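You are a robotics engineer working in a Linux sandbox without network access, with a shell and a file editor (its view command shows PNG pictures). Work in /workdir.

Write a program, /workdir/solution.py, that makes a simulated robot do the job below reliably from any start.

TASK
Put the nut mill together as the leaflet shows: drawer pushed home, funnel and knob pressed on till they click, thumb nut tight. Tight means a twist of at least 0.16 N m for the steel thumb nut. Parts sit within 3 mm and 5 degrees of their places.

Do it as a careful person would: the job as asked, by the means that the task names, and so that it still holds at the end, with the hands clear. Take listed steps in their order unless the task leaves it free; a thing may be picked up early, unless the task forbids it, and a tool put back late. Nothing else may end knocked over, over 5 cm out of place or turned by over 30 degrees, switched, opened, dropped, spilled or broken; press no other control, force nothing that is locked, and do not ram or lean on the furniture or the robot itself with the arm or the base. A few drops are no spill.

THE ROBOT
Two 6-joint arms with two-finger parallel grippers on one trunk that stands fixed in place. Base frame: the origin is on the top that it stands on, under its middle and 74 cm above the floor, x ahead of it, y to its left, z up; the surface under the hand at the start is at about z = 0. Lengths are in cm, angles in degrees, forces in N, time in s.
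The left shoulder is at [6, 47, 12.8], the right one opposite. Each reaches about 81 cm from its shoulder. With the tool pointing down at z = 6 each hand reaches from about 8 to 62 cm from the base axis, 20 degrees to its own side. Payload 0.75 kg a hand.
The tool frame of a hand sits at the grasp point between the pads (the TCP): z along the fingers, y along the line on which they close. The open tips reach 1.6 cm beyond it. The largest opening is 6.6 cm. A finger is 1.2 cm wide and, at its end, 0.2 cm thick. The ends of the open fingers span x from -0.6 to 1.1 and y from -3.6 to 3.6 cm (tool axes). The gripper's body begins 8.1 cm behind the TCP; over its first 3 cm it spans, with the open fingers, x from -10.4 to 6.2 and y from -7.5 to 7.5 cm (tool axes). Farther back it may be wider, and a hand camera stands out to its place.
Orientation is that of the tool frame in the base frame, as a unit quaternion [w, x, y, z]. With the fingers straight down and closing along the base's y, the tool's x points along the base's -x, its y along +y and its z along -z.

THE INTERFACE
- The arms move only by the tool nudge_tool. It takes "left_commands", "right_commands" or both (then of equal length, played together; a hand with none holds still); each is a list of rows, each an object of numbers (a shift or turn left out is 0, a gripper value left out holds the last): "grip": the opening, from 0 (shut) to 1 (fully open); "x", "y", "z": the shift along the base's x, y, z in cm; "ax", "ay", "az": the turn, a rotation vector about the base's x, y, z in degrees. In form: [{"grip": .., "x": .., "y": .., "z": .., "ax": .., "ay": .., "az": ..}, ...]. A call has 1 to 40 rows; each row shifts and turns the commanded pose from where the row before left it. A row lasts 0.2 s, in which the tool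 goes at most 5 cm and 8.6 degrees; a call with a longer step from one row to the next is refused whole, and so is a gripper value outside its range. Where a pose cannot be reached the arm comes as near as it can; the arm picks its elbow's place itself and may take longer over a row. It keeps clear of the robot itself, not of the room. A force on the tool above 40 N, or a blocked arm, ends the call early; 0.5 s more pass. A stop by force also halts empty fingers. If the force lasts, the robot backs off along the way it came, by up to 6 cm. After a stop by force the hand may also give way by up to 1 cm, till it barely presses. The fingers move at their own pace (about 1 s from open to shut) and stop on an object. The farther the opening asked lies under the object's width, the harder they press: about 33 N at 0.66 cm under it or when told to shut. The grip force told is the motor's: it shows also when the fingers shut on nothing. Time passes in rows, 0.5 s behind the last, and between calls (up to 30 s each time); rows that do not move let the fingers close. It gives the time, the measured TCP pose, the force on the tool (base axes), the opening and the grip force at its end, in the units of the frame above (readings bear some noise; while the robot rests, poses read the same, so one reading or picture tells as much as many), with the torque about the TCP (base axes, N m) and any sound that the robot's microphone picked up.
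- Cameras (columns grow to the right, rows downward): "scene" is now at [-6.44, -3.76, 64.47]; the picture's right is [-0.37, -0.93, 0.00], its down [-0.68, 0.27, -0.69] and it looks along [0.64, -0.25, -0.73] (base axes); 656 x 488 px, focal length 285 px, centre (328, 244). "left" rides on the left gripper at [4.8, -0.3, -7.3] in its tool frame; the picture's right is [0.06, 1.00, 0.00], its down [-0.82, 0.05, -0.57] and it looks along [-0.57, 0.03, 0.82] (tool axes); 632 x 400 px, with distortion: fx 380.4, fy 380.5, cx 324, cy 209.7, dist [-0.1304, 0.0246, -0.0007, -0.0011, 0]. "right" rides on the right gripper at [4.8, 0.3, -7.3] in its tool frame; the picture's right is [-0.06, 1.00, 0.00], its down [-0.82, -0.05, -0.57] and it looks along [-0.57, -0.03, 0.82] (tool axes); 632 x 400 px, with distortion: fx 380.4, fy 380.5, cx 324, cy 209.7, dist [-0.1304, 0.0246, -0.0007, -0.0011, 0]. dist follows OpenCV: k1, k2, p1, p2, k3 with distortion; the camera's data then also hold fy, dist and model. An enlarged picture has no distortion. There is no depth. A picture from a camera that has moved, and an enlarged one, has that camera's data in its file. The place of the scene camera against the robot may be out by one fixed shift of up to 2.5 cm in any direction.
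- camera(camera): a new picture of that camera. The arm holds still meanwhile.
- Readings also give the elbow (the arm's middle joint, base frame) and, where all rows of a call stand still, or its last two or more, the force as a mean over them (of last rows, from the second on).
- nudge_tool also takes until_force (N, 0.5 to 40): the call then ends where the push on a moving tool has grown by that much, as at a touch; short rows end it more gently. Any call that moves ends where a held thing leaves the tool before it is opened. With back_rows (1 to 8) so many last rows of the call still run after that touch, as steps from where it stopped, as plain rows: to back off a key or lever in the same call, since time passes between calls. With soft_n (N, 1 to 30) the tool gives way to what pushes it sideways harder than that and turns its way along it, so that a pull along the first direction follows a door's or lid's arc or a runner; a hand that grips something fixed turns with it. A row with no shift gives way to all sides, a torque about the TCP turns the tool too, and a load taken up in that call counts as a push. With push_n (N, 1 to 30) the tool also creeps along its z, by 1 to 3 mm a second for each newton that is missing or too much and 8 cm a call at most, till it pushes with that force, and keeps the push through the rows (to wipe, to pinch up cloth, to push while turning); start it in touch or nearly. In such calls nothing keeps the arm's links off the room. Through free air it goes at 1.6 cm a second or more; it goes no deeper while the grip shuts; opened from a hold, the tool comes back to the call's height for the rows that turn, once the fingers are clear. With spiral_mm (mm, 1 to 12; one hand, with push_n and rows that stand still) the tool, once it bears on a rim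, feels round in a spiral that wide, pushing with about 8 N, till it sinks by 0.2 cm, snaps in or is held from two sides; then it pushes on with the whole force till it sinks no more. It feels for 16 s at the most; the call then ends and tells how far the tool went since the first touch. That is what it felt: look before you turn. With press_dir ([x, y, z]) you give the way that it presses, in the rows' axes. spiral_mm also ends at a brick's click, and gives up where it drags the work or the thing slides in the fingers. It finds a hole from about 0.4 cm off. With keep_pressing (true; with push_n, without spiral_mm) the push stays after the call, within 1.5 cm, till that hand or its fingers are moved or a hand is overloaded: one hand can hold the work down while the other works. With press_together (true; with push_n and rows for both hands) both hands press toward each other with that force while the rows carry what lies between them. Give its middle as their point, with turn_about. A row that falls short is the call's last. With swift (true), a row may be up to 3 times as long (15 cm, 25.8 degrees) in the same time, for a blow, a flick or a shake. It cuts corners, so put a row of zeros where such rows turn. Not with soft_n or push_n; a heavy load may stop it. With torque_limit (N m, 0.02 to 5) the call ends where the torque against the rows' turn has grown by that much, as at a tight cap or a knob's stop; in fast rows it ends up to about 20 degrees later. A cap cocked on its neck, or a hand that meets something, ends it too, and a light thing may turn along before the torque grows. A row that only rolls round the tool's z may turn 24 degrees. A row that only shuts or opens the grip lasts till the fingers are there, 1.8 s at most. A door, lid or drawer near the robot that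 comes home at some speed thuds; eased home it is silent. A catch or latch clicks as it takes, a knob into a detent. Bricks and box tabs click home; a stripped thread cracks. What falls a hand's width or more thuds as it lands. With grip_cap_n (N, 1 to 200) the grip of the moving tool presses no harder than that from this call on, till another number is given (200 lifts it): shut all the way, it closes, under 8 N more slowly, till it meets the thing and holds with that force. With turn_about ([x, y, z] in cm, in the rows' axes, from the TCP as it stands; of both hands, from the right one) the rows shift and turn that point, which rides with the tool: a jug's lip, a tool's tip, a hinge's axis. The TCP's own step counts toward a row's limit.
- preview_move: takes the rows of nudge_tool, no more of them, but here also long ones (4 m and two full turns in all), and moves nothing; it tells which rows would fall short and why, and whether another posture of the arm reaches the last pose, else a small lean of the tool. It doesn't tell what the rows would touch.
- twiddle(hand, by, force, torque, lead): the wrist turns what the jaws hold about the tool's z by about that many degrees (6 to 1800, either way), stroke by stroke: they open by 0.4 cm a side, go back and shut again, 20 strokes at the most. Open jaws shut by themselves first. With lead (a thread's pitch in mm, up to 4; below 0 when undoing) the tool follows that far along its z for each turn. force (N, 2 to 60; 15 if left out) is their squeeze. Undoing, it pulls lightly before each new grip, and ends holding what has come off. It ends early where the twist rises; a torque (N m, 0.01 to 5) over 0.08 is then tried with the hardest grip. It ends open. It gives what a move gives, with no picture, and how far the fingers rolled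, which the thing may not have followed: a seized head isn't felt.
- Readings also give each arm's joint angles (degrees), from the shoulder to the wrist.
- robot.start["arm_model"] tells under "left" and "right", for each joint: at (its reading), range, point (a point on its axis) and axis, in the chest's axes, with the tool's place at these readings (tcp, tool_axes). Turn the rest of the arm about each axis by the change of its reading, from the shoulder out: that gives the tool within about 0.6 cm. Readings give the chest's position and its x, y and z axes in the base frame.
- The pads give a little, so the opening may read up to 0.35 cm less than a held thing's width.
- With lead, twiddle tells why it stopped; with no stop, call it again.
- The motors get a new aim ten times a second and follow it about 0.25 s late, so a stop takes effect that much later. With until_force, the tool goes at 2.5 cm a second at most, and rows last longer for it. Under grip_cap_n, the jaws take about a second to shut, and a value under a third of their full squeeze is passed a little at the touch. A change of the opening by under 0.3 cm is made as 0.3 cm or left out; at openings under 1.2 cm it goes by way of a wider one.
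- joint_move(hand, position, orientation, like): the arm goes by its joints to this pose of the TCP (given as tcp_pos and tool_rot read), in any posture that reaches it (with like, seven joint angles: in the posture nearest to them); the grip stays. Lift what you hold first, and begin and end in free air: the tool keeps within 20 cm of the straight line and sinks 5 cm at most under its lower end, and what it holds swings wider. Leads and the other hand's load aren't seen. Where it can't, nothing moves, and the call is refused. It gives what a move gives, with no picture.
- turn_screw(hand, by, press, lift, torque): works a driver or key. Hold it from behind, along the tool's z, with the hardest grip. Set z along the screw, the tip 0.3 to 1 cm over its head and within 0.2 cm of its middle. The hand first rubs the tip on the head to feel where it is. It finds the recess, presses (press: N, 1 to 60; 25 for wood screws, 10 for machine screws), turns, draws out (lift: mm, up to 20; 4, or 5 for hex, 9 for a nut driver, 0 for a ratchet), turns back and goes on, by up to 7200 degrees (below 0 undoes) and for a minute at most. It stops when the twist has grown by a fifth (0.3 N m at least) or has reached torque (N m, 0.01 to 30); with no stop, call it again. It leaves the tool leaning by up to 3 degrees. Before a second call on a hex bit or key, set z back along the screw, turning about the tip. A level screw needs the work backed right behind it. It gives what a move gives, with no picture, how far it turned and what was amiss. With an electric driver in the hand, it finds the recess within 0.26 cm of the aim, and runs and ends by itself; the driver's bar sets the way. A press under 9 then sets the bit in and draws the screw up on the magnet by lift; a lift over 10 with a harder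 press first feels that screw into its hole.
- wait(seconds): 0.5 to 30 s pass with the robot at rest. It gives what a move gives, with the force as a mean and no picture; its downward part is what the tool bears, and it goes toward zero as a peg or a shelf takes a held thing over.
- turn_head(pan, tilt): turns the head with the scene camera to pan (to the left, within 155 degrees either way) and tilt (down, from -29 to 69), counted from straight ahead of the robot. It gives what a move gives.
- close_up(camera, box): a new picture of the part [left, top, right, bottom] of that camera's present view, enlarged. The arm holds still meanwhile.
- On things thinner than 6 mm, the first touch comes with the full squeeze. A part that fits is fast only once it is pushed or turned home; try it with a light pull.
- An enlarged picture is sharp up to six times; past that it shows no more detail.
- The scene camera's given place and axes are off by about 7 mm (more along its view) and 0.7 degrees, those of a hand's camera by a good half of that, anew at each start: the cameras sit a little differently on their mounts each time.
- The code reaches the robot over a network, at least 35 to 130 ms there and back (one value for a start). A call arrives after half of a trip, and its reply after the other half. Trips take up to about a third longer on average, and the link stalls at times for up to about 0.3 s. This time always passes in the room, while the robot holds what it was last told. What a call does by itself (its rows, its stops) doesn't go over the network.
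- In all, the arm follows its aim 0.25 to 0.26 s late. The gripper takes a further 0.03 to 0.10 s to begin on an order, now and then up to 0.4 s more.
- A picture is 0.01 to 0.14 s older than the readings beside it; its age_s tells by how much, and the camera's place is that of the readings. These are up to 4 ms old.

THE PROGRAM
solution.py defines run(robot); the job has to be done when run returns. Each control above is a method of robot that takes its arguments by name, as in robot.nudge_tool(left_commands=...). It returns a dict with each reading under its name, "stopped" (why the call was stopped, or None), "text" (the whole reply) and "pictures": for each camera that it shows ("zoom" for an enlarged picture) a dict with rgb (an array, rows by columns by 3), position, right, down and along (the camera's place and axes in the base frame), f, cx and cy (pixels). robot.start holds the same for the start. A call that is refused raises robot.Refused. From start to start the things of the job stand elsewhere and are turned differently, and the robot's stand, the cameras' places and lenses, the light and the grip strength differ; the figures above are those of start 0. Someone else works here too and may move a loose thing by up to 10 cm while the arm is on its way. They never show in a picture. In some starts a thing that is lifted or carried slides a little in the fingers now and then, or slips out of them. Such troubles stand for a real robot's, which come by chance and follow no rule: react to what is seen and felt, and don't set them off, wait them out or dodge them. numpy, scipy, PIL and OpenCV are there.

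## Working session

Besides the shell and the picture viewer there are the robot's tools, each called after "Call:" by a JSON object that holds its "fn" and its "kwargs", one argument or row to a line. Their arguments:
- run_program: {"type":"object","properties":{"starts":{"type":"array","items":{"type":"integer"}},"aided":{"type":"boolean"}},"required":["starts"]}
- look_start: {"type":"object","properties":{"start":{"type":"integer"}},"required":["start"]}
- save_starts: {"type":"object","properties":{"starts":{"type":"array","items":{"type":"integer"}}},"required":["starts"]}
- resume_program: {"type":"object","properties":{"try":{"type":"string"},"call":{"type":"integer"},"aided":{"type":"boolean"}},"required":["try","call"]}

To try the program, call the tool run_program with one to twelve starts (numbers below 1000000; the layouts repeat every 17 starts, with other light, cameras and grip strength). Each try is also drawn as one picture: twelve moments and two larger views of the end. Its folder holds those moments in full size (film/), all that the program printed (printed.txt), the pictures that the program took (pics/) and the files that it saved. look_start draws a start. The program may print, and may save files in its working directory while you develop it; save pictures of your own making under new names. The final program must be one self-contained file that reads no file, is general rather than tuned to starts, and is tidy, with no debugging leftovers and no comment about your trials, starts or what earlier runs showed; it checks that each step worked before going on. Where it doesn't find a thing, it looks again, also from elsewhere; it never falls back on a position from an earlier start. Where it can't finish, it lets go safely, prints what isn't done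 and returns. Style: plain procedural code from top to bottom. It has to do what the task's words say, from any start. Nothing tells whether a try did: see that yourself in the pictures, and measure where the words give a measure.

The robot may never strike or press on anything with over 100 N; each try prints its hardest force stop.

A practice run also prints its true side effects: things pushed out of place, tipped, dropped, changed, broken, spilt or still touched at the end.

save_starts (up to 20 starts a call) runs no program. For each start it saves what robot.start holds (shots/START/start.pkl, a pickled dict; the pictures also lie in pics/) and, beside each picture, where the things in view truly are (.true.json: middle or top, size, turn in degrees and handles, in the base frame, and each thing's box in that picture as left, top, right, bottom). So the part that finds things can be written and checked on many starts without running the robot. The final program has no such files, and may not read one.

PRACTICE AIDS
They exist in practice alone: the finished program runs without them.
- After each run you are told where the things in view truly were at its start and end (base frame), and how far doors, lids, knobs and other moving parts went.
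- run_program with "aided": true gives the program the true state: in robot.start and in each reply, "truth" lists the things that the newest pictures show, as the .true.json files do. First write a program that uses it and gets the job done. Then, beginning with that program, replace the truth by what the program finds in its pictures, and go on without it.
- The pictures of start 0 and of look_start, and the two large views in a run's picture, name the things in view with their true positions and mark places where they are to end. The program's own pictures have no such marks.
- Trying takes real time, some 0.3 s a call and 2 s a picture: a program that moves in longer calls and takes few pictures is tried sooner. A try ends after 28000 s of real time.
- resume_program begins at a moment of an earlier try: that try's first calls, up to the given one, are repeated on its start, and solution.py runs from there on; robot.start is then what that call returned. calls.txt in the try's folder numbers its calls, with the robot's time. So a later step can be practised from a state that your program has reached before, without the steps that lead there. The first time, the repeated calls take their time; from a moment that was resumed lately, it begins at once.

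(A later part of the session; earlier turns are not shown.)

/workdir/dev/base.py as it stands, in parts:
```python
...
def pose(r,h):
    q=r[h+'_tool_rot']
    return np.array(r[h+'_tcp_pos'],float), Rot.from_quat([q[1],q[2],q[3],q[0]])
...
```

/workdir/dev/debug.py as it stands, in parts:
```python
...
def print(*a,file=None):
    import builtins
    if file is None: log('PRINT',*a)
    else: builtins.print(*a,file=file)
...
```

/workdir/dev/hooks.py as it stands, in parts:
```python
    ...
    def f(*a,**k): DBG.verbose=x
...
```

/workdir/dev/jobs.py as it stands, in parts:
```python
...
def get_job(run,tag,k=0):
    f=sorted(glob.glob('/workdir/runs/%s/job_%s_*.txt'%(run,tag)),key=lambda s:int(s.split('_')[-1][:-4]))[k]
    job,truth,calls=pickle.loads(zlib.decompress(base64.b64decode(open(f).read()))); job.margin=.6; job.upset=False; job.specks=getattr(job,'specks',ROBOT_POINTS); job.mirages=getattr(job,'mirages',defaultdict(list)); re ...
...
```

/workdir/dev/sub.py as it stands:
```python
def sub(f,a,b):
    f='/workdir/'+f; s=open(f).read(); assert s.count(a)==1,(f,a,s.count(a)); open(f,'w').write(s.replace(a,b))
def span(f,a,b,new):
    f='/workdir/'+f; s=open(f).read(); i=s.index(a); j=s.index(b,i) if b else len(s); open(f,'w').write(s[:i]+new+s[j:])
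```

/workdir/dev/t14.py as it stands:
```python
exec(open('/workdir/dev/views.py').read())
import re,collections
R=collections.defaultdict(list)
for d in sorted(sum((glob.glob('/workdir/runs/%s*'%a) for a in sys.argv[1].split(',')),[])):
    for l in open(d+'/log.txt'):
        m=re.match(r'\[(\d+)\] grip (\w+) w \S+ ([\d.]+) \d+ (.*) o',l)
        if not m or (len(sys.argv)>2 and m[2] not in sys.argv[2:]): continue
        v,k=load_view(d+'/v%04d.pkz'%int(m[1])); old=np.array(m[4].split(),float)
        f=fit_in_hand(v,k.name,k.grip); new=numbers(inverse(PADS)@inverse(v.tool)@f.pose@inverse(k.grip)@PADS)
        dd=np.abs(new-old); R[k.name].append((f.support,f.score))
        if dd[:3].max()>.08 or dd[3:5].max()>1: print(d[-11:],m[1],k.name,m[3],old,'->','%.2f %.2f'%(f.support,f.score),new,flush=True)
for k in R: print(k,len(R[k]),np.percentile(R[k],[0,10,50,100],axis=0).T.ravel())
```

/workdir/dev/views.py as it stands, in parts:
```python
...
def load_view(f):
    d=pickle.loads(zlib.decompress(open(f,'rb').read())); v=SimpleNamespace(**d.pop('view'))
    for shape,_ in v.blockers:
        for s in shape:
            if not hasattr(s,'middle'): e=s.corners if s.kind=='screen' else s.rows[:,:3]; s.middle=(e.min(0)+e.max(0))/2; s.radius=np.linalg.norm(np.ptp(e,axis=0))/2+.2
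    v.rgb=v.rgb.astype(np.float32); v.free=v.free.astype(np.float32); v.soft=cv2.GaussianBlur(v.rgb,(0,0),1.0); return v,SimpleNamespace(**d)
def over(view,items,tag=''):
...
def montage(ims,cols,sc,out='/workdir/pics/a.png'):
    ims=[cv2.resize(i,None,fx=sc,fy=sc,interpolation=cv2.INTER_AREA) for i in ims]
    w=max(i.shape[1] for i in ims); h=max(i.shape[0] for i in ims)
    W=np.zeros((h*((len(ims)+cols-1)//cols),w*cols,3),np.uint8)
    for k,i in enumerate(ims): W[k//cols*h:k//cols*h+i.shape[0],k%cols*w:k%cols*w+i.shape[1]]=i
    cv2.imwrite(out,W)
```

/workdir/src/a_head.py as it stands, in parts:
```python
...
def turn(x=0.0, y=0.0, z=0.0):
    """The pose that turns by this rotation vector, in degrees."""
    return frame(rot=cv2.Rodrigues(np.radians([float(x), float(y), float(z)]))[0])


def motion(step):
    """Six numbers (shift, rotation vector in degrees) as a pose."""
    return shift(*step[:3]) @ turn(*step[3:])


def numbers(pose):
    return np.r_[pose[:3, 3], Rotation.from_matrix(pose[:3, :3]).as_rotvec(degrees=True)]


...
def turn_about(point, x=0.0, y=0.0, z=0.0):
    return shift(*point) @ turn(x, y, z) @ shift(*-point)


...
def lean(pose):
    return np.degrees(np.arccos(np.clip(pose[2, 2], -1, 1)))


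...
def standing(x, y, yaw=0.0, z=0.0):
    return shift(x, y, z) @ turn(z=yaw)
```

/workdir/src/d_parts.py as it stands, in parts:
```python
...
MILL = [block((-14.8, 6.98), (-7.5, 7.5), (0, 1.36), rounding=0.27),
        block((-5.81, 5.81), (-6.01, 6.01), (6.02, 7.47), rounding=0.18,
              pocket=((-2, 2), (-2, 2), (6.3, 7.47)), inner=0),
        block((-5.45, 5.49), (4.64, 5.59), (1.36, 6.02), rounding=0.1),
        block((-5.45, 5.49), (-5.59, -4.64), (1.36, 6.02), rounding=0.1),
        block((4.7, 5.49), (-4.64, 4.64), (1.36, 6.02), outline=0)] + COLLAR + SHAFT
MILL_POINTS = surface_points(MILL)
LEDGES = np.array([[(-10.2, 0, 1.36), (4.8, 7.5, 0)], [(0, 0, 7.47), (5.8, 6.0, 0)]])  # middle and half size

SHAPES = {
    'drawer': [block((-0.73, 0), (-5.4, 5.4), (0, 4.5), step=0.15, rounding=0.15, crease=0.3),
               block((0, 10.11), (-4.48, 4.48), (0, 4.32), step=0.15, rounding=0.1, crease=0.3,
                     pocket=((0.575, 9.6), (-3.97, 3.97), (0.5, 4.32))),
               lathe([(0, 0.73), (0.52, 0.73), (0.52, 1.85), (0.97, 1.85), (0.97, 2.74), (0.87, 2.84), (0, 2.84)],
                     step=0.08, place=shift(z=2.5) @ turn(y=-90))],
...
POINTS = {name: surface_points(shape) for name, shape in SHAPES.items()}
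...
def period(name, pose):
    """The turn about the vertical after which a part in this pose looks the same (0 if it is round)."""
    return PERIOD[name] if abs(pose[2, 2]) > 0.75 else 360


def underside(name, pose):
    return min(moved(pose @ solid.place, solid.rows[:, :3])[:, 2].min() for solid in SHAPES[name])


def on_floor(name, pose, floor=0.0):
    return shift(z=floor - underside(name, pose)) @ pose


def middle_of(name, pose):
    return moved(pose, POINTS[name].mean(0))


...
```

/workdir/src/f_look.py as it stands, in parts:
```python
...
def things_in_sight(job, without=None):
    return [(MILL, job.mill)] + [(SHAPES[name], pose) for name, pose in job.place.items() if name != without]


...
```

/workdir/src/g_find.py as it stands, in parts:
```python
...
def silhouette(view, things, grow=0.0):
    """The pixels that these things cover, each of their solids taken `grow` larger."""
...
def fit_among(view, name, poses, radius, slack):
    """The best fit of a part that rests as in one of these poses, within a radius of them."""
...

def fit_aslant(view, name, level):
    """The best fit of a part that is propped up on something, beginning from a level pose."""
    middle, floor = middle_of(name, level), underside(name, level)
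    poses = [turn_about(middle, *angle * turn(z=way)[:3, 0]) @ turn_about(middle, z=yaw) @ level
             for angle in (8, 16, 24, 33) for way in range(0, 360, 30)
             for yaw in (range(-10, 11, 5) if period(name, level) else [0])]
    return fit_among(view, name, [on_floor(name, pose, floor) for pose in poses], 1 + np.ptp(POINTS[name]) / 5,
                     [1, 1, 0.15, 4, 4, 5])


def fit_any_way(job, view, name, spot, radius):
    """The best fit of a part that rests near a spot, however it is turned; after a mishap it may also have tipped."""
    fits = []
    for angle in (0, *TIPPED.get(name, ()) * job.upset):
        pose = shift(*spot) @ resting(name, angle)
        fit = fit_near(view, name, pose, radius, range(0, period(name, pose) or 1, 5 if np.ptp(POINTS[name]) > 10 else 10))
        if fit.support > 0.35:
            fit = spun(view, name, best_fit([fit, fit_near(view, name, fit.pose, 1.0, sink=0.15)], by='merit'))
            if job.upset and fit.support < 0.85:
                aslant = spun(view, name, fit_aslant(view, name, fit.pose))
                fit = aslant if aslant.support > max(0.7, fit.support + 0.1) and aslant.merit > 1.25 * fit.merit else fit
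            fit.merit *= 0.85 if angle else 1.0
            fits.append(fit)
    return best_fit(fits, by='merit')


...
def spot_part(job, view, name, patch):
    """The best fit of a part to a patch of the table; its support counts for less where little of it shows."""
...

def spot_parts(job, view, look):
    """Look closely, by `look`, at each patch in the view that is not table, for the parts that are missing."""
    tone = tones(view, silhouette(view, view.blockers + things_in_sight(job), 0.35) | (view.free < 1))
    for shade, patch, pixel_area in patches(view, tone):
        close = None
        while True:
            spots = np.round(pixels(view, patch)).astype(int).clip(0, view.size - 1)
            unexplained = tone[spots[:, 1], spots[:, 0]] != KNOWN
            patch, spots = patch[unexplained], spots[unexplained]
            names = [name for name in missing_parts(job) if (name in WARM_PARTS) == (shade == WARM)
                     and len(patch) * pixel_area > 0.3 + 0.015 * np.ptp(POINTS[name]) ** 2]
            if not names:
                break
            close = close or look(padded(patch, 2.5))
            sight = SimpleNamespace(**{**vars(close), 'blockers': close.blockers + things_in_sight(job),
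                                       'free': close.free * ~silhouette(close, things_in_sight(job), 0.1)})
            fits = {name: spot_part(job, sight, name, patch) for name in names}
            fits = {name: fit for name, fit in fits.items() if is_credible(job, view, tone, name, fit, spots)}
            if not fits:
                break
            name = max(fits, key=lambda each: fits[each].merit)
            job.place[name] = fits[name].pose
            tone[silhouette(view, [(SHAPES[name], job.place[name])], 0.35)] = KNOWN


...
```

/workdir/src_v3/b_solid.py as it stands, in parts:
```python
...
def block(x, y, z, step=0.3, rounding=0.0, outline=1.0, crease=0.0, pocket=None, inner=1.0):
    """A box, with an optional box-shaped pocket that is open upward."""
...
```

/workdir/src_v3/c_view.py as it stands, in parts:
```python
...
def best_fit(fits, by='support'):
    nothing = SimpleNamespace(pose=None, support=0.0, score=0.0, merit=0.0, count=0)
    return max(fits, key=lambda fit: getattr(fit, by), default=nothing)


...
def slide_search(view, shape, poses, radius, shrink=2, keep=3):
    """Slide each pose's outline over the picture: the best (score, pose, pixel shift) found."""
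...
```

View /workdir/pics/a.png

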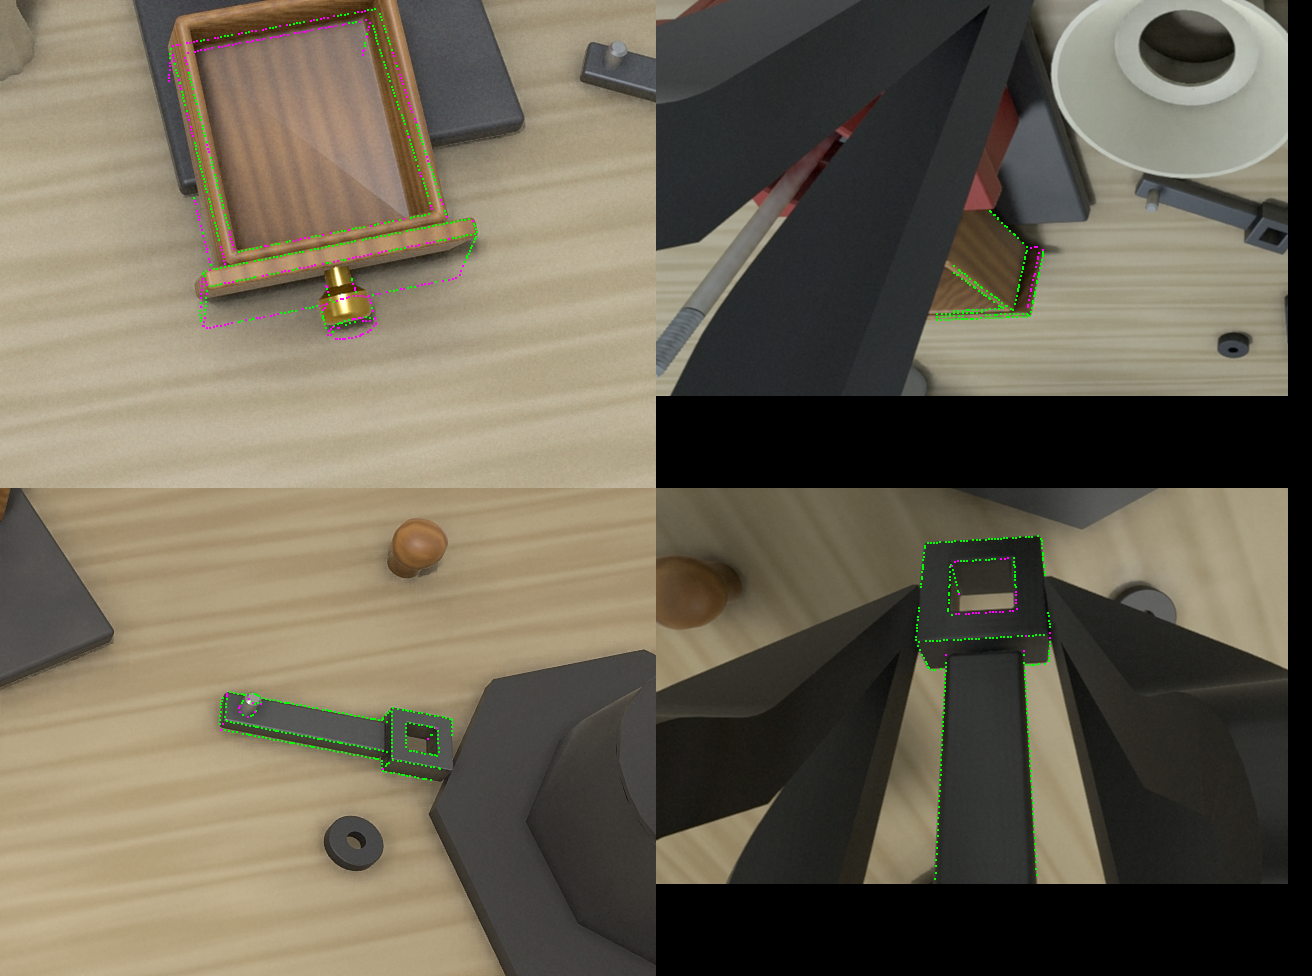

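```bash
cd /workdir && export OMP_NUM_THREADS=1 OPENBLAS_NUM_THREADS=1; (python3 dev/t14.py 039,040 > /tmp/t14.txt &) ; cat > dev/t28.py <<'EOF'
exec(open('/workdir/dev/jobs.py').read())
R='/workdir/runs/040_start52/'; ims=[]
job=get_job('040_start52','drawer',1); job.upset=True
v,d=load_view(R+'v0178.pkz'); f=spot_part(job,v,'drawer',d.patch); 
a=fit_aslant(v,'drawer',f.pose); print(a.support,a.score,a.merit,lean(a.pose),numbers(a.pose)); ims.append(over(v,[(SHAPES['drawer'],a.pose)]))
P=motion([ 17.19,-14.65,0.27,-0.61,-17,0]); a=fit_among(v,'drawer',[P],2,[1,1,.15,4,4,5]);  print(a.support,a.score,a.merit,lean(a.pose),numbers(a.pose)); ims.append(over(v,[(SHAPES['drawer'],a.pose)]))
montage(ims,2,1)
EOF
python3 dev/t28.py
```

```text
0.619497385731152 0.37742327817526133 105.19426163011245 21.82444776249739 [ 16.16 -15.19   1.89 -17.45 -13.12  -4.46]
0.8164448993517572 0.6700614555342446 275.550025234174 16.696490944887046 [ 17.16 -14.61   0.1   -0.3  -16.69   0.1 ]
```

View /workdir/pics/a.png

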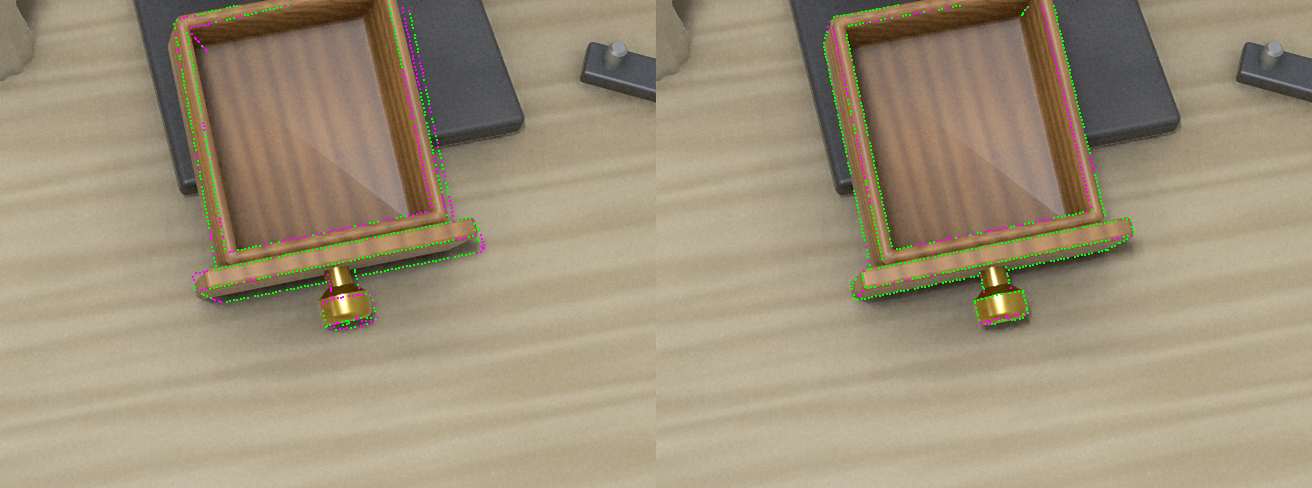

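```bash
cd /workdir && export OMP_NUM_THREADS=1 OPENBLAS_NUM_THREADS=1; python3 - <<'EOF'
exec(open('dev/sub.py').read())
sub('src/d_parts.py','''LEDGES =''','''FOOT_FACE = [block((-14.4, 6.6), (-7.1, 7.1), (1.3, 1.36))]
LEDGES =''')
sub('src/g_find.py','''def spot_parts(job, view, look):''','''def among_things(job, view):
    """A view in which the known things hide what lies behind them, and their own edges do not count."""
    things = things_in_sight(job)
    bare = silhouette(view, [(FOOT_FACE, job.mill)]) & ~silhouette(view, [(MILL[1:], job.mill)] + things[1:], 0.1)
    return SimpleNamespace(**{**vars(view), 'blockers': view.blockers + things,
                              'free': view.free * (bare | ~silhouette(view, things, 0.1))})


def spot_parts(job, view, look):''')
sub('src/g_find.py','''            sight = SimpleNamespace(**{**vars(close), 'blockers': close.blockers + things_in_sight(job),
                                       'free': close.free * ~silhouette(close, things_in_sight(job), 0.1)})
''','''            sight = among_things(job, close)
''')
EOF
cat > dev/t28.py <<'EOF'
exec(open('/workdir/dev/jobs.py').read())
R='/workdir/runs/040_start52/'; ims=[]
job=get_job('040_start52','drawer',1); job.upset=True
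v,d=load_view(R+'v0178.pkz'); v.free[:]=1; v=among_things(job,v); f=spot_part(job,v,'drawer',d.patch); print(f.support,f.merit,numbers(f.pose))
level=standing(15.89,-14.51,0); name='drawer'
middle, floor = middle_of(name, level), underside(name, level)
poses = [on_floor(name,turn_about(middle, *angle * turn(z=way)[:3, 0]) @ turn_about(middle, z=yaw) @ level)
             for angle in (8, 16, 24, 33) for way in range(0, 360, 30)
             for yaw in (range(-10, 11, 5) if period(name, level) else [0])]
scale = v.focal[0] / np.linalg.norm(middle - v.pose[:3, 3]); print(scale,np.ptp(POINTS[name]))
for sh in (2,3,4):
  for s,g,sl in slide_search(v,SHAPES[name],poses,3.5*scale,sh,keep=6): print(sh,round(s,3),numbers(g)[3:],sl)
EOF
python3 dev/t28.py; cat /tmp/t14.txt
```

```text
0.7123098201936376 157.7701805445542 [ 16.73 -14.64   1.24  -6.73 -16.95  -1.08]
24.60552942615367 15.51
2 0.632 [ -0. -16.   0.] [ 0 -8]
2 0.552 [-0. -8.  0.] [ 2 -4]
2 0.54 [ -8.   -13.86   0.  ] [-4  0]
2 0.537 [ -0. -16.   0.] [2 6]
2 0.533 [-12.   -20.78   0.  ] [-4  2]
2 0.518 [-13.5   -8.6   -4.97] [2 6]
3 0.595 [ -0. -16.   0.] [ 0 -6]
3 0.561 [ -0. -16.   0.] [3 6]
3 0.551 [ -8.   -13.86   0.  ] [-3  0]
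3 0.55 [-13.5   -8.6   -4.97] [3 6]
3 0.55 [-0. -8.  0.] [ 3 -6]
3 0.549 [-12.   -20.78   0.  ] [-3  3]
4 0.558 [ -0. -24.   0.] [-4 -8]
4 0.556 [ -0. -16.   0.] [4 8]
4 0.553 [ -0. -16.   0.] [ 0 -8]
4 0.546 [-0. -8.  0.] [ 4 -4]
4 0.543 [-12.   -20.78   0.  ] [ 0 20]
4 0.531 [-12.   -20.78   0.  ] [-4  4]
```

```bash
cd /workdir && export OMP_NUM_THREADS=1 OPENBLAS_NUM_THREADS=1; python3 - <<'EOF'
exec(open('dev/sub.py').read())
span('src/g_find.py','def fit_aslant(','def fit_any_way','''def fit_aslant(view, name, fit, floor):
    """The best fit of a part that is propped up on something, beginning from its level fit."""
    for angles, yaws in (((8, 16, 24, 33), (-10, -5, 0, 5, 10)), ((3, 7), (-2, 0, 2))):
        middle = middle_of(name, fit.pose)
        poses = [on_floor(name, turn_about(middle, *angle * turn(z=way)[:3, 0]) @ turn_about(middle, z=yaw) @ fit.pose, floor)
                 for angle in angles for way in range(0, 360, 30) for yaw in (yaws if period(name, fit.pose) else [0])]
        other = fit_among(view, name, poses, 1 + np.ptp(POINTS[name]) / 5, [1, 1, 0.15, 3, 3, 3])
        fit = best_fit([fit, other], by='merit')
    return fit


''')
sub('src/g_find.py','fit_aslant(view, name, fit.pose))','fit_aslant(view, name, fit, spot[2]))')
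EOF
python3 dev/t28.py | head -1; sleep 200; cat /tmp/t14.txt
```

```text
0.7719506005751987 242.0803932014637 [ 16.91 -14.55   0.76  -2.86 -16.83  -0.34]
039_start43 350 funnel 0.57 [ 0.38  0.01 -0.13 -0.6   0.02  0.1 ] -> 0.84 0.55 [ 0.39  0.13  0.02  0.6  -0.37  0.87]
039_start44 120 drawer 0.69 [ 0.07 -0.21 -0.12  0.1  -0.82 -0.81] -> 0.73 0.50 [ 0.06 -0.28 -0.11 -1.35 -0.59 -1.13]
039_start44 188 bush 0.17 [-0.   -0.02 -0.05 -0.14  0.51 -0.01] -> 0.21 0.14 [ 0.25 -0.02 -0.46 -7.96 -2.41 -0.13]
039_start44 190 bush 0.2 [ 0.12 -0.05 -0.2  -3.06 -4.96 -0.1 ] -> 0.21 0.14 [ 0.15 -0.01 -0.04 -0.39 33.63 -0.07]
039_start44 218 bush 0.2 [ 0.12 -0.05 -0.2  -3.04 -4.77 -0.1 ] -> 0.20 0.14 [ 0.14 -0.01 -0.03 -0.05 33.56 -0.03]
039_start44 423 funnel 0.56 [ 0.26 -0.05 -0.16  1.7  -0.54 -0.08] -> 0.74 0.46 [ 0.44 -0.12 -0.17  1.09 -2.27 -0.74]
039_start44 781 knob 0.49 [ 0.   -0.18  0.02  1.38 -2.14 -0.06] -> 0.53 0.43 [ 0.01 -0.21 -0.06  0.15 -1.6  -0.02]
039_start46 681 nut 0.78 [-0.04 -0.06  0.02  0.2  -0.3  -0.2 ] -> 0.80 0.60 [ 0.1  -0.01 -0.28  2.31 -0.23  1.13]
039_start46 703 nut 0.68 [ 0.07 -0.01  0.77  2.95 -0.43  0.03] -> 0.76 0.43 [ 0.04 -0.01  0.8   2.98  1.53 -0.02]
039_start46 819 nut 0.24 [ 0.33  0.01  0.05  0.25 -2.31 -0.02] -> 0.32 0.24 [-0.34 -0.01  1.71  0.82  0.77  0.14]
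039_start46 821 nut 0.26 [-0.23 -0.    1.31  1.33 -5.78  0.3 ] -> 0.31 0.25 [-0.34  0.    1.73  0.31  0.85  0.02]
039_start46 862 nut 0.71 [-0.05  0.01 -0.06  0.39  0.77  0.07] -> 0.79 0.55 [-0.04  0.   -0.05 -0.09 -0.39 -0.02]
039_start46 1029 nut 0.7 [-0.01 -0.01 -0.08 -0.03  0.5  -0.  ] -> 0.76 0.55 [ 0.02 -0.01 -0.1   0.24 -0.79  0.06]
039_start46 1031 nut 0.54 [ 0.05 -0.01 -0.03 -0.08  1.64 -0.01] -> 0.82 0.55 [ 0.12 -0.02 -0.22  0.16 -0.32  0.07]
039_start46 1054 nut 0.82 [ 0.02  0.03  0.04  0.08 -0.59 -0.03] -> 0.87 0.51 [ 0.04 -0.03 -0.04 -0.09  0.69  0.04]
```

```bash
cd /workdir && ls src dev && wc -l src/*.py && cat dev/mk.sh && tail -30 /tmp/t14.txt; pgrep -af python | head
```

```text
dev:
base.py
cal.pkl
cal0.py
calls.py
debug.py
e1.py
e10.py
e11.py
e12.py
e13.py
e14.py
e2.py
e3.py
e4.py
e5.py
e6.py
e7.py
e8.py
e9.py
elb.py
fb.py
fb2.py
fb3.py
fe.py
ff.py
ff2.py
fp.py
hooks.py
jobs.py
kin.py
lay.py
lg.sh
load.py
mc.py
mk.sh
ml.py
mont.py
ov.py
parts.py
plan2.py
plan_test.py
plot.py
pts.py
res.sh
sag.pkl
slips.py
sm.sh
sub.py
sv.py
t1.py
t10.py
t11.py
t12.py
t13.py
t14.py
t15.py
t16.py
t17.py
t18.py
t19.py
t2.py
t20.py
t21.py
t22.py
t23.py
t24.py
t25.py
t26.py
t27.py
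t28.py
t3.py
t4.py
t5.py
t6.py
t7.py
t8.py
t9.py
views.py
vis.py

src:
a_head.py
b_solid.py
c_view.py
d_parts.py
e_arm.py
f_look.py
g_find.py
h_hold.py
i_fit.py
j_main.py
    85 src/a_head.py
   191 src/b_solid.py
   147 src/c_view.py
   194 src/d_parts.py
   340 src/e_arm.py
   242 src/f_look.py
   317 src/g_find.py
   292 src/h_hold.py
   260 src/i_fit.py
   189 src/j_main.py
  2257 total
#!/bin/bash
cd /workdir; cat src/*.py > solution.py; for f in "$@"; do cat dev/$f.py >> solution.py; done; python3 -m py_compile solution.py && wc -l solution.py
039_start43 350 funnel 0.57 [ 0.38  0.01 -0.13 -0.6   0.02  0.1 ] -> 0.84 0.55 [ 0.39  0.13  0.02  0.6  -0.37  0.87]
039_start44 120 drawer 0.69 [ 0.07 -0.21 -0.12  0.1  -0.82 -0.81] -> 0.73 0.50 [ 0.06 -0.28 -0.11 -1.35 -0.59 -1.13]
039_start44 188 bush 0.17 [-0.   -0.02 -0.05 -0.14  0.51 -0.01] -> 0.21 0.14 [ 0.25 -0.02 -0.46 -7.96 -2.41 -0.13]
039_start44 190 bush 0.2 [ 0.12 -0.05 -0.2  -3.06 -4.96 -0.1 ] -> 0.21 0.14 [ 0.15 -0.01 -0.04 -0.39 33.63 -0.07]
039_start44 218 bush 0.2 [ 0.12 -0.05 -0.2  -3.04 -4.77 -0.1 ] -> 0.20 0.14 [ 0.14 -0.01 -0.03 -0.05 33.56 -0.03]
039_start44 423 funnel 0.56 [ 0.26 -0.05 -0.16  1.7  -0.54 -0.08] -> 0.74 0.46 [ 0.44 -0.12 -0.17  1.09 -2.27 -0.74]
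039_start44 781 knob 0.49 [ 0.   -0.18  0.02  1.38 -2.14 -0.06] -> 0.53 0.43 [ 0.01 -0.21 -0.06  0.15 -1.6  -0.02]
039_start46 681 nut 0.78 [-0.04 -0.06  0.02  0.2  -0.3  -0.2 ] -> 0.80 0.60 [ 0.1  -0.01 -0.28  2.31 -0.23  1.13]
039_start46 703 nut 0.68 [ 0.07 -0.01  0.77  2.95 -0.43  0.03] -> 0.76 0.43 [ 0.04 -0.01  0.8   2.98  1.53 -0.02]
039_start46 819 nut 0.24 [ 0.33  0.01  0.05  0.25 -2.31 -0.02] -> 0.32 0.24 [-0.34 -0.01  1.71  0.82  0.77  0.14]
039_start46 821 nut 0.26 [-0.23 -0.    1.31  1.33 -5.78  0.3 ] -> 0.31 0.25 [-0.34  0.    1.73  0.31  0.85  0.02]
039_start46 862 nut 0.71 [-0.05  0.01 -0.06  0.39  0.77  0.07] -> 0.79 0.55 [-0.04  0.   -0.05 -0.09 -0.39 -0.02]
039_start46 1029 nut 0.7 [-0.01 -0.01 -0.08 -0.03  0.5  -0.  ] -> 0.76 0.55 [ 0.02 -0.01 -0.1   0.24 -0.79  0.06]
039_start46 1031 nut 0.54 [ 0.05 -0.01 -0.03 -0.08  1.64 -0.01] -> 0.82 0.55 [ 0.12 -0.02 -0.22  0.16 -0.32  0.07]
039_start46 1054 nut 0.82 [ 0.02  0.03  0.04  0.08 -0.59 -0.03] -> 0.87 0.51 [ 0.04 -0.03 -0.04 -0.09  0.69  0.04]
```

```bash
cd /workdir && cat src/a_*.py src/b_*.py src/c_*.py
```

```text
"""Assemble the nut mill: drawer, bush, ring, cone, funnel, crank, washer, thumb nut, knob.

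Lengths are in cm and poses are 4x4 matrices. Every part is described by a small
solid model whose edges are fitted to the pictures.
"""
import itertools
from collections import defaultdict
from types import SimpleNamespace

import cv2
import numpy as np
from scipy import ndimage
from scipy.optimize import least_squares
from scipy.spatial import KDTree
from scipy.spatial.transform import Rotation


# ---------------------------------------------------------------- geometry

def frame(at=(0, 0, 0), rot=None):
    pose = np.eye(4)
    pose[:3, 3] = at
    if rot is not None:
        pose[:3, :3] = rot
    return pose


def shift(x=0.0, y=0.0, z=0.0):
    return frame((x, y, z))


def turn(x=0.0, y=0.0, z=0.0):
    """The pose that turns by this rotation vector, in degrees."""
    return frame(rot=cv2.Rodrigues(np.radians([float(x), float(y), float(z)]))[0])


def motion(step):
    """Six numbers (shift, rotation vector in degrees) as a pose."""
    return shift(*step[:3]) @ turn(*step[3:])


def numbers(pose):
    return np.r_[pose[:3, 3], Rotation.from_matrix(pose[:3, :3]).as_rotvec(degrees=True)]


def inverse(pose):
    return frame(-pose[:3, :3].T @ pose[:3, 3], pose[:3, :3].T)


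def moved(pose, points):
    return np.asarray(points, float) @ pose[:3, :3].T + pose[:3, 3]


def unit(vectors):
    return vectors / (np.linalg.norm(vectors, axis=-1, keepdims=True) + 1e-12)


def dot(a, b):
    return np.einsum('...i,...i', a, b)


def wrap(angle, period=360.0):
    return (angle + period / 2) % period - period / 2


def turn_about(point, x=0.0, y=0.0, z=0.0):
    return shift(*point) @ turn(x, y, z) @ shift(*-point)


def heading(pose):
    return np.degrees(np.arctan2(pose[1, 0], pose[0, 0]))


def lean(pose):
    return np.degrees(np.arccos(np.clip(pose[2, 2], -1, 1)))


def pose_gap(one, other):
    """The distance between two poses, with ten degrees counted as a centimetre."""
    return np.linalg.norm(numbers(inverse(one) @ other) * [1, 1, 1, 0.1, 0.1, 0.1])


def standing(x, y, yaw=0.0, z=0.0):
    return shift(x, y, z) @ turn(z=yaw)


# ---------------------------------------------------------------- solid models
# An edge sample is a row: point, tangent, the normals of the two faces that meet
# there, the radius of the rounding, and its weights as an outline and as a crease.

def edge_rows(points, tangent, first, second, *rest):
    columns = [np.broadcast_to(part, points.shape) for part in (points, tangent, first, second)]
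    return np.hstack(columns + [np.tile(rest, (len(points), 1))])


def box_edges(low, high, side, step, *rest):
    rows, axes = [], np.eye(3)
    for along in range(3):
        a, b = (along + 1) % 3, (along + 2) % 3
        count = max(2, round((high[along] - low[along]) / step))
        for sa, sb in itertools.product((-1, 1), repeat=2):
            points = np.zeros((count, 3))
            points[:, along] = np.linspace(low[along], high[along], count + 2)[1:-1]
            points[:, a] = high[a] if sa > 0 else low[a]
            points[:, b] = high[b] if sb > 0 else low[b]
            first = sa * axes[a] * (1 if a == 2 else side)
            second = sb * axes[b] * (1 if b == 2 else side)
            if side > 0 or along == 2 or (sa if a == 2 else sb) > 0:
                rows.append(edge_rows(points, axes[along], first, second, *rest))
    return np.vstack(rows)


def make_solid(kind, extent, place=None, **fields):
    """A piece of a shape, with a ball round the points that span it."""
    middle = (extent.min(0) + extent.max(0)) / 2
    return SimpleNamespace(kind=kind, middle=middle, radius=np.linalg.norm(extent - middle, axis=1).max() + 0.2,
                           place=np.eye(4) if place is None else place, **fields)


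def block(x, y, z, step=0.3, rounding=0.0, outline=1.0, crease=0.0, pocket=None, inner=1.0):
    """A box, with an optional box-shaped pocket that is open upward."""
    low, high = np.array([x, y, z], float).T
    rows = box_edges(low, high, 1, step, rounding, outline, crease)
    if pocket is not None:
        pocket = np.array(pocket, float).T
        rows = np.vstack([rows, box_edges(*pocket, -1, step, rounding, inner * outline, inner * crease)])
    return make_solid('block', np.array([low, high]), low=low, high=high, pocket=pocket, rows=rows)


def lathe(profile, step=0.15, place=None, outline=1.0, crease=1.0, sides=1.0, slot=0.0):
    """A turned solid. The profile (radius, height) runs up the outside and down the inside."""
    profile = np.array(profile, float)
    run = np.roll(profile, -1, 0) - profile
    normals = unit(np.c_[run[:, 1], -run[:, 0]])
    rows = []
    for (radius, z), before, after in zip(profile, np.roll(normals, 1, 0), normals):
        if radius > 0:
            angles = np.linspace(0, 2 * np.pi, 4 * round(radius * 1.6 / step + 1), endpoint=False)
            out = np.c_[np.cos(angles), np.sin(angles), 0 * angles]
            first, second = (out * n[0] + [0, 0, n[1]] for n in (before, after))
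            sharp = crease * (before @ after < 0.8 and before[0] * after[1] > before[1] * after[0])
            rows.append(edge_rows(out * radius + [0, 0, z], np.cross([0, 0, 1], out),
                                  first, second, 0.0, outline, sharp))
    rows = np.vstack(rows)
    return make_solid('lathe', rows[:, :3], place, profile=profile, run=run, normals=normals, step=step, sides=sides,
                      slot=slot, rows=rows[np.abs(rows[:, 0]) >= slot])


def wire(points, weight=1.0):
    """An edge that is drawn through these points and hides nothing."""
    points = np.asarray(points, float)
    rows = edge_rows(points, unit(np.gradient(points, axis=0)), 0.0, 0.0, 0.0, weight, weight)
    return make_solid('wire', points, rows=rows)


def circle(radius, z, step=0.05, weight=1.0):
    angles = np.arange(0, 2 * np.pi, step / radius)
    return wire(np.c_[radius * np.cos(angles), radius * np.sin(angles), z + 0 * angles], weight)


def screen(*corners):
    """A triangle that hides what lies behind it and has no edges of its own."""
    return make_solid('screen', np.array(corners), corners=np.array(corners))


def placed(shape, pose):
    return [SimpleNamespace(**{**vars(solid), 'place': pose @ solid.place}) for solid in shape]


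def side_lines(solid, eye):
    """Where the sight lines graze the flanks of a turned solid."""
    rows = []
    for (radius, z), run, normal in zip(solid.profile, solid.run, solid.normals):
        if normal[0] > 0.05:
            cosine = (radius - normal[1] * (eye[2] - z) / normal[0]) / (np.hypot(*eye[:2]) + 1e-9)
            share = np.linspace(0, 1, round(np.hypot(*run) / solid.step) + 3)[1:-1, None]
            for side in (-1, 1):
                angle = np.arctan2(eye[1], eye[0]) + side * np.arccos(np.clip(cosine, -1, 1))
                out, up = np.array([np.cos(angle), np.sin(angle), 0]), np.array([0, 0, 1.0])
                along, face = out * run[0] + up * run[1], out * normal[0] + up * normal[1]
                weight = solid.sides * (abs(cosine) < 0.98 and abs(radius * out[0]) >= solid.slot)
                rows.append(edge_rows(out * radius + up * z + share * along, unit(along),
                                      face, face, 0.0, weight, weight))
    return rows


def slab_span(low, high, origin, ray):
    ray = np.where(np.abs(ray) < 1e-9, 1e-9, ray)
    one, two = (low - origin) / ray, (high - origin) / ray
    return np.maximum(np.minimum(one, two).max(1), 0), np.minimum(np.maximum(one, two).min(1), 1)


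def blocks_sight(solid, points, eye):
    """Which of the points the solid hides from the eye (both in its shape's frame)."""
    back = inverse(solid.place)
    origin = moved(back, points)
    ray = moved(back, eye) - origin
    if solid.kind == 'screen':
        corner, (one, two) = solid.corners[0], solid.corners[1:] - solid.corners[0]
        basis = np.linalg.inv([one, two, np.cross(one, two)])
        origin, ray = (origin - corner) @ basis, ray @ basis
        t = -origin[:, 2] / (ray[:, 2] + 1e-12)
        u, v = (origin[:, :2] + t[:, None] * ray[:, :2]).T
        return (t > 0) & (t < 1) & (u >= 0) & (v >= 0) & (u + v <= 1)
    if solid.kind == 'block':
        enter, leave = slab_span(solid.low, solid.high, origin, ray)
        hit = enter < leave
        if solid.pocket is not None:
            first, last = slab_span(solid.pocket[0] - 1e-3, solid.pocket[1] + 1e-3, origin, ray)
            hit &= (first > enter) | (last < leave)
        return hit
    hit = np.zeros(len(origin), bool)
    for (radius, z), (wider, higher) in zip(solid.profile, solid.run):
        if radius == 0 and wider == 0:
            continue
        higher = higher if abs(higher) > 1e-3 else 1e-3
        r0, r1 = radius + wider / higher * (origin[:, 2] - z), wider / higher * ray[:, 2]
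        a = dot(ray[:, :2], ray[:, :2]) - r1 * r1
        b = dot(origin[:, :2], ray[:, :2]) - r0 * r1
        square = b * b - a * (dot(origin[:, :2], origin[:, :2]) - r0 * r0)
        for sign in (-1, 1):
            t = (-b + sign * np.sqrt(np.maximum(square, 0))) / (a + 1e-12)
            share = (origin[:, 2] + t * ray[:, 2] - z) / higher
            hit |= ((square > 0) & (t > 0) & (t < 1) & (share >= 0) & (share <= 1)
                    & (np.abs(origin[:, 0] + t * ray[:, 0]) >= solid.slot))
    return hit


def hidden(things, points, eye):
    """Which points lie behind one of the things, given as (shape, pose)."""
    mask = np.zeros(len(points), bool)
    for shape, pose in things:
        back = inverse(pose)
        local, local_eye = moved(back, points), moved(back, eye)
        sights = unit(local - local_eye)
        for solid in shape:
            to_middle = moved(solid.place, solid.middle) - local_eye
            along = sights @ to_middle
            near = (along * along > to_middle @ to_middle - solid.radius ** 2) & (along > -solid.radius)
            if solid.kind != 'wire' and near.any():
                mask[near] |= blocks_sight(solid, local[near], local_eye)
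    return mask


def all_edges(shape, eye):
    """Points, tangents, weights and probes (just off the surface) of a shape's edges."""
    found = []
    for solid in shape:
        local = moved(inverse(solid.place), eye)
        rows = np.vstack([solid.rows] + (side_lines(solid, local) if solid.kind == 'lathe' else []))
        point, tangent, first, second = (rows[:, i:i + 3] for i in (0, 3, 6, 9))
        rounding, outline, crease = rows[:, 12:].T
        sight, between = local - point, unit(first + second)
        faces = (dot(first, sight) > -1e-6).astype(int) + (dot(second, sight) > -1e-6)
        across = unit(np.cross(tangent, sight))
        across *= np.sign(dot(across, between))[:, None]
        outward = np.where(faces[:, None] == 1, across, between)
        seen = point + rounding[:, None] * (outward - between / (dot(between, first)[:, None] + 1e-9))
        found.append((moved(solid.place, seen), tangent @ solid.place[:3, :3].T,
                      outline * (faces == 1) + crease * (faces == 2),
                      moved(solid.place, point + 0.02 * (between + unit(sight)))))
    return [np.concatenate(column) for column in zip(*found)]


def surface_points(shape, spacing=0.45):
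    """A thin cloud of points on a shape, for keeping the hands off it."""
    clouds = []
    for solid in shape:
        rows = [solid.rows]
        if solid.kind == 'lathe':
            for angle in range(0, 180, 10):
                rows += side_lines(solid, 1e3 * turn(z=angle)[:3, 0])
        clouds.append(moved(solid.place, np.vstack(rows)[:, :3]))
    cloud = np.vstack(clouds)
    cloud = cloud[np.argsort(-cloud[:, 2])]
    return cloud[np.unique(np.round(cloud / spacing), axis=0, return_index=True)[1]]

# ---------------------------------------------------------------- pictures

def make_view(picture):
    rotation = Rotation.from_matrix(np.c_[picture['right'], picture['down'], picture['along']])
    rgb = np.asarray(picture['rgb'], np.float32)
    return SimpleNamespace(
        rgb=rgb, soft=cv2.GaussianBlur(rgb, (0, 0), 1.0), size=np.array(rgb.shape[1::-1]),
        pose=frame(picture['position'], rotation.as_matrix()), blockers=[],
        free=np.ones(rgb.shape[:2], np.float32),
        focal=np.array([picture['f'], picture.get('fy', picture['f'])]),
        centre=np.array([picture['cx'], picture['cy']]) - 0.5, dist=picture.get('dist'))


def pixels(view, points, camera=None):
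    local = moved(inverse(view.pose if camera is None else camera), points)
    flat = np.clip(local[..., :2] / np.maximum(local[..., 2:], 1e-3), -1.6, 1.6)
    if view.dist is not None:
        k1, k2, p1, p2, k3 = view.dist
        x, y = flat[..., 0], flat[..., 1]
        r2 = x * x + y * y
        gain = 1 + r2 * (k1 + r2 * (k2 + r2 * k3))
        flat = np.stack([x * gain + 2 * p1 * x * y + p2 * (r2 + 2 * x * x),
                         y * gain + p1 * (r2 + 2 * y * y) + 2 * p2 * x * y], -1)
    return flat * view.focal + view.centre


def in_picture(view, spots, margin=4):
    return np.all((spots > margin) & (spots < view.size - 1 - margin), axis=-1)


def colours(image, spots):
    """The image's values at these spots, interpolated."""
    grid = np.asarray(spots, np.float32).reshape(len(spots), -1, 2)
    values = cv2.remap(image, grid, None, cv2.INTER_LINEAR, borderMode=cv2.BORDER_REPLICATE)
    return values.reshape(spots.shape[:-1] + image.shape[2:])


def visible_edges(view, shape, pose, gap=3.0):
    """The edge samples of a shape that this view should show, some pixels apart."""
    eye = view.pose[:3, 3]
    point, tangent, weight, probe = all_edges(shape, moved(inverse(pose), eye))
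    spots = pixels(view, moved(pose, point))
    index = np.flatnonzero((weight > 0) & in_picture(view, spots))
    index = index[~hidden([(shape, pose)] + view.blockers, moved(pose, probe[index]), eye)]
    index = index[np.unique(np.round(spots[index] / gap) @ [1, 10000], return_index=True)[1]]
    along = unit(pixels(view, moved(pose, point[index] + 0.01 * tangent[index])) - spots[index])
    return SimpleNamespace(view=view, index=index, point=point[index], weight=weight[index],
                           spots=spots[index], normal=along[:, ::-1] * [1, -1])


def find_edges(edges, reach):
    """Along each sample's normal: the offsets and clearness of the three best colour steps."""
    offsets = np.arange(-reach - 2, reach + 3.0)
    along = edges.normal[:, ::-1] * [1, -1]
    line = edges.spots[:, None] + offsets[:, None] * edges.normal[:, None]
    strip = sum(colours(edges.view.soft, line + side * along[:, None]) for side in (-2, 0, 2)) / 3
    step = np.linalg.norm(strip[:, 2:] - strip[:, :-2], axis=2)
    before, peak, after = step[:, :-2], step[:, 1:-1], step[:, 2:]
    clear = peak / (peak + 6 + 0.08 * strip[:, 2:-2].mean(2))
    clear *= (peak > before) & (peak >= after) & (peak > 0.25 * peak.max(1, keepdims=True))
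    clear = np.clip((clear - 0.2) / 0.6, 0, 1)
    where = offsets[2:-2] + 0.5 * (before - after) / np.minimum(before - 2 * peak + after, -1e-6)
    best = np.argsort(-clear, axis=1)[:, :3]
    edges.offsets, edges.clear = np.take_along_axis(where, best, 1), np.take_along_axis(clear, best, 1)


def misfit(edges, spots, spread):
    """For each sample, the distance to the likeliest colour step and the trust in it."""
    miss = dot(spots - edges.spots, edges.normal)[:, None] - edges.offsets
    trust = edges.clear / (1 + (miss / spread) ** 2) ** 2
    pick = np.arange(len(miss)), trust.argmax(1)
    return miss[pick], trust[pick]


def fit_shape(views, shape, pose, slack, reaches=(10, 5, 3), about=None, first=None):
    """Refine an expected pose on the edges in the views, beginning at the pose `first`.

    slack is the doubt along and about the axes of the frame `about` (else the shape's own).
    The result's support is the share of the shape's edges that the pictures bear out. Its score
    also weighs how clearly they show, and its merit how many they are.
    """
    slack, free, probe = np.asarray(slack, float), np.flatnonzero(slack), 1e-3
    about = pose if about is None else about
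    local = inverse(about) @ pose
    result = SimpleNamespace(pose=pose if first is None else first, support=0.0, score=0.0, merit=0.0, count=0)
    state = numbers(inverse(about) @ result.pose @ inverse(local))
    prior = np.diag(slack[free] ** -2.0)
    for reach in reaches:
        sets = [visible_edges(view, shape, result.pose) for view in views]
        sets = [edges for edges in sets if len(edges.point) > 5]
        if not sets:
            break
        for edges in sets:
            find_edges(edges, reach)
        weight = np.concatenate([edges.weight for edges in sets])
        normal = np.concatenate([edges.normal for edges in sets])
        for spread in np.geomspace(reach / 2, max(reach / 5, 0.8), 4):
            poses = [about @ motion(state + nudge) @ local for nudge in [0, *(probe * np.eye(6)[free])]]
            spots = [[pixels(edges.view, moved(each, edges.point)) for edges in sets] for each in poses]
            miss, trust = np.hstack([misfit(edges, at, spread) for edges, at in zip(sets, spots[0])])
            slope = np.stack([dot(np.vstack(at) - np.vstack(spots[0]), normal) / probe for at in spots[1:]], 1)
            pull = slope.T * trust * weight / (4 * spread ** 2)
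            result.know = pull @ slope + prior
            state[free] -= np.linalg.solve(result.know, pull @ miss + prior @ state[free])
        result.pose, result.count = about @ motion(state) @ local, len(weight)
        result.support = np.sum(weight * (np.abs(miss) < 1.5) * (trust > 0.02)) / weight.sum()
        trust = np.concatenate([misfit(edges, at, 1.5)[1] for edges, at in zip(sets, spots[0])])
        result.score, result.merit = weight @ trust / weight.sum(), weight @ (trust - 0.2)
    return result


def best_fit(fits, by='support'):
    nothing = SimpleNamespace(pose=None, support=0.0, score=0.0, merit=0.0, count=0)
    return max(fits, key=lambda fit: getattr(fit, by), default=nothing)


def edge_field(view, shrink):
    """Per pixel of a reduced picture, the direction of the colour step as a doubled angle."""
    small = cv2.resize(view.rgb, None, fx=1 / shrink, fy=1 / shrink, interpolation=cv2.INTER_AREA)
    small = cv2.GaussianBlur(small, (0, 0), 0.8)
    gx, gy = (cv2.Sobel(small, cv2.CV_32F, *order, scale=0.25) for order in ((1, 0), (0, 1)))
    field = np.dstack([dot(gx, gx) - dot(gy, gy), 2 * dot(gx, gy)])
    power = dot(gx, gx) + dot(gy, gy)
    field /= (power + (6 + 0.1 * small.mean(2)) ** 2)[..., None]
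    field *= cv2.resize(view.free, field.shape[1::-1])[..., None]
    return cv2.GaussianBlur(field, (0, 0), 1.0)


def slide_search(view, shape, poses, radius, shrink=2, keep=3):
    """Slide each pose's outline over the picture: the best (score, pose, pixel shift) found."""
    reach = int(radius / shrink) + 1
    field = np.pad(edge_field(view, shrink), ((reach, reach), (reach, reach), (0, 0)))
    found = []
    for pose in poses:
        edges = visible_edges(view, shape, pose, gap=2.0 * shrink)
        score = np.zeros((2 * reach + 1, 2 * reach + 1), np.float32)
        nx, ny = edges.normal.T
        cells = np.round((edges.spots + 0.5) / shrink - 0.5).astype(int)
        for (x, y), a, b in zip(cells, edges.weight * (nx * nx - ny * ny), edges.weight * 2 * nx * ny):
            window = field[y:y + 2 * reach + 1, x:x + 2 * reach + 1]
            score += float(a) * window[..., 0] + float(b) * window[..., 1]
        score /= edges.weight.sum() + 5
        rows, columns = np.nonzero(score >= cv2.dilate(score, np.ones((5, 5))))
        for i in np.argsort(-score[rows, columns])[:keep]:
            found.append((score[rows[i], columns[i]], pose, shrink * np.array([columns[i] - reach, rows[i] - reach])))
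    return sorted(found, key=lambda item: -item[0])[:keep]
```

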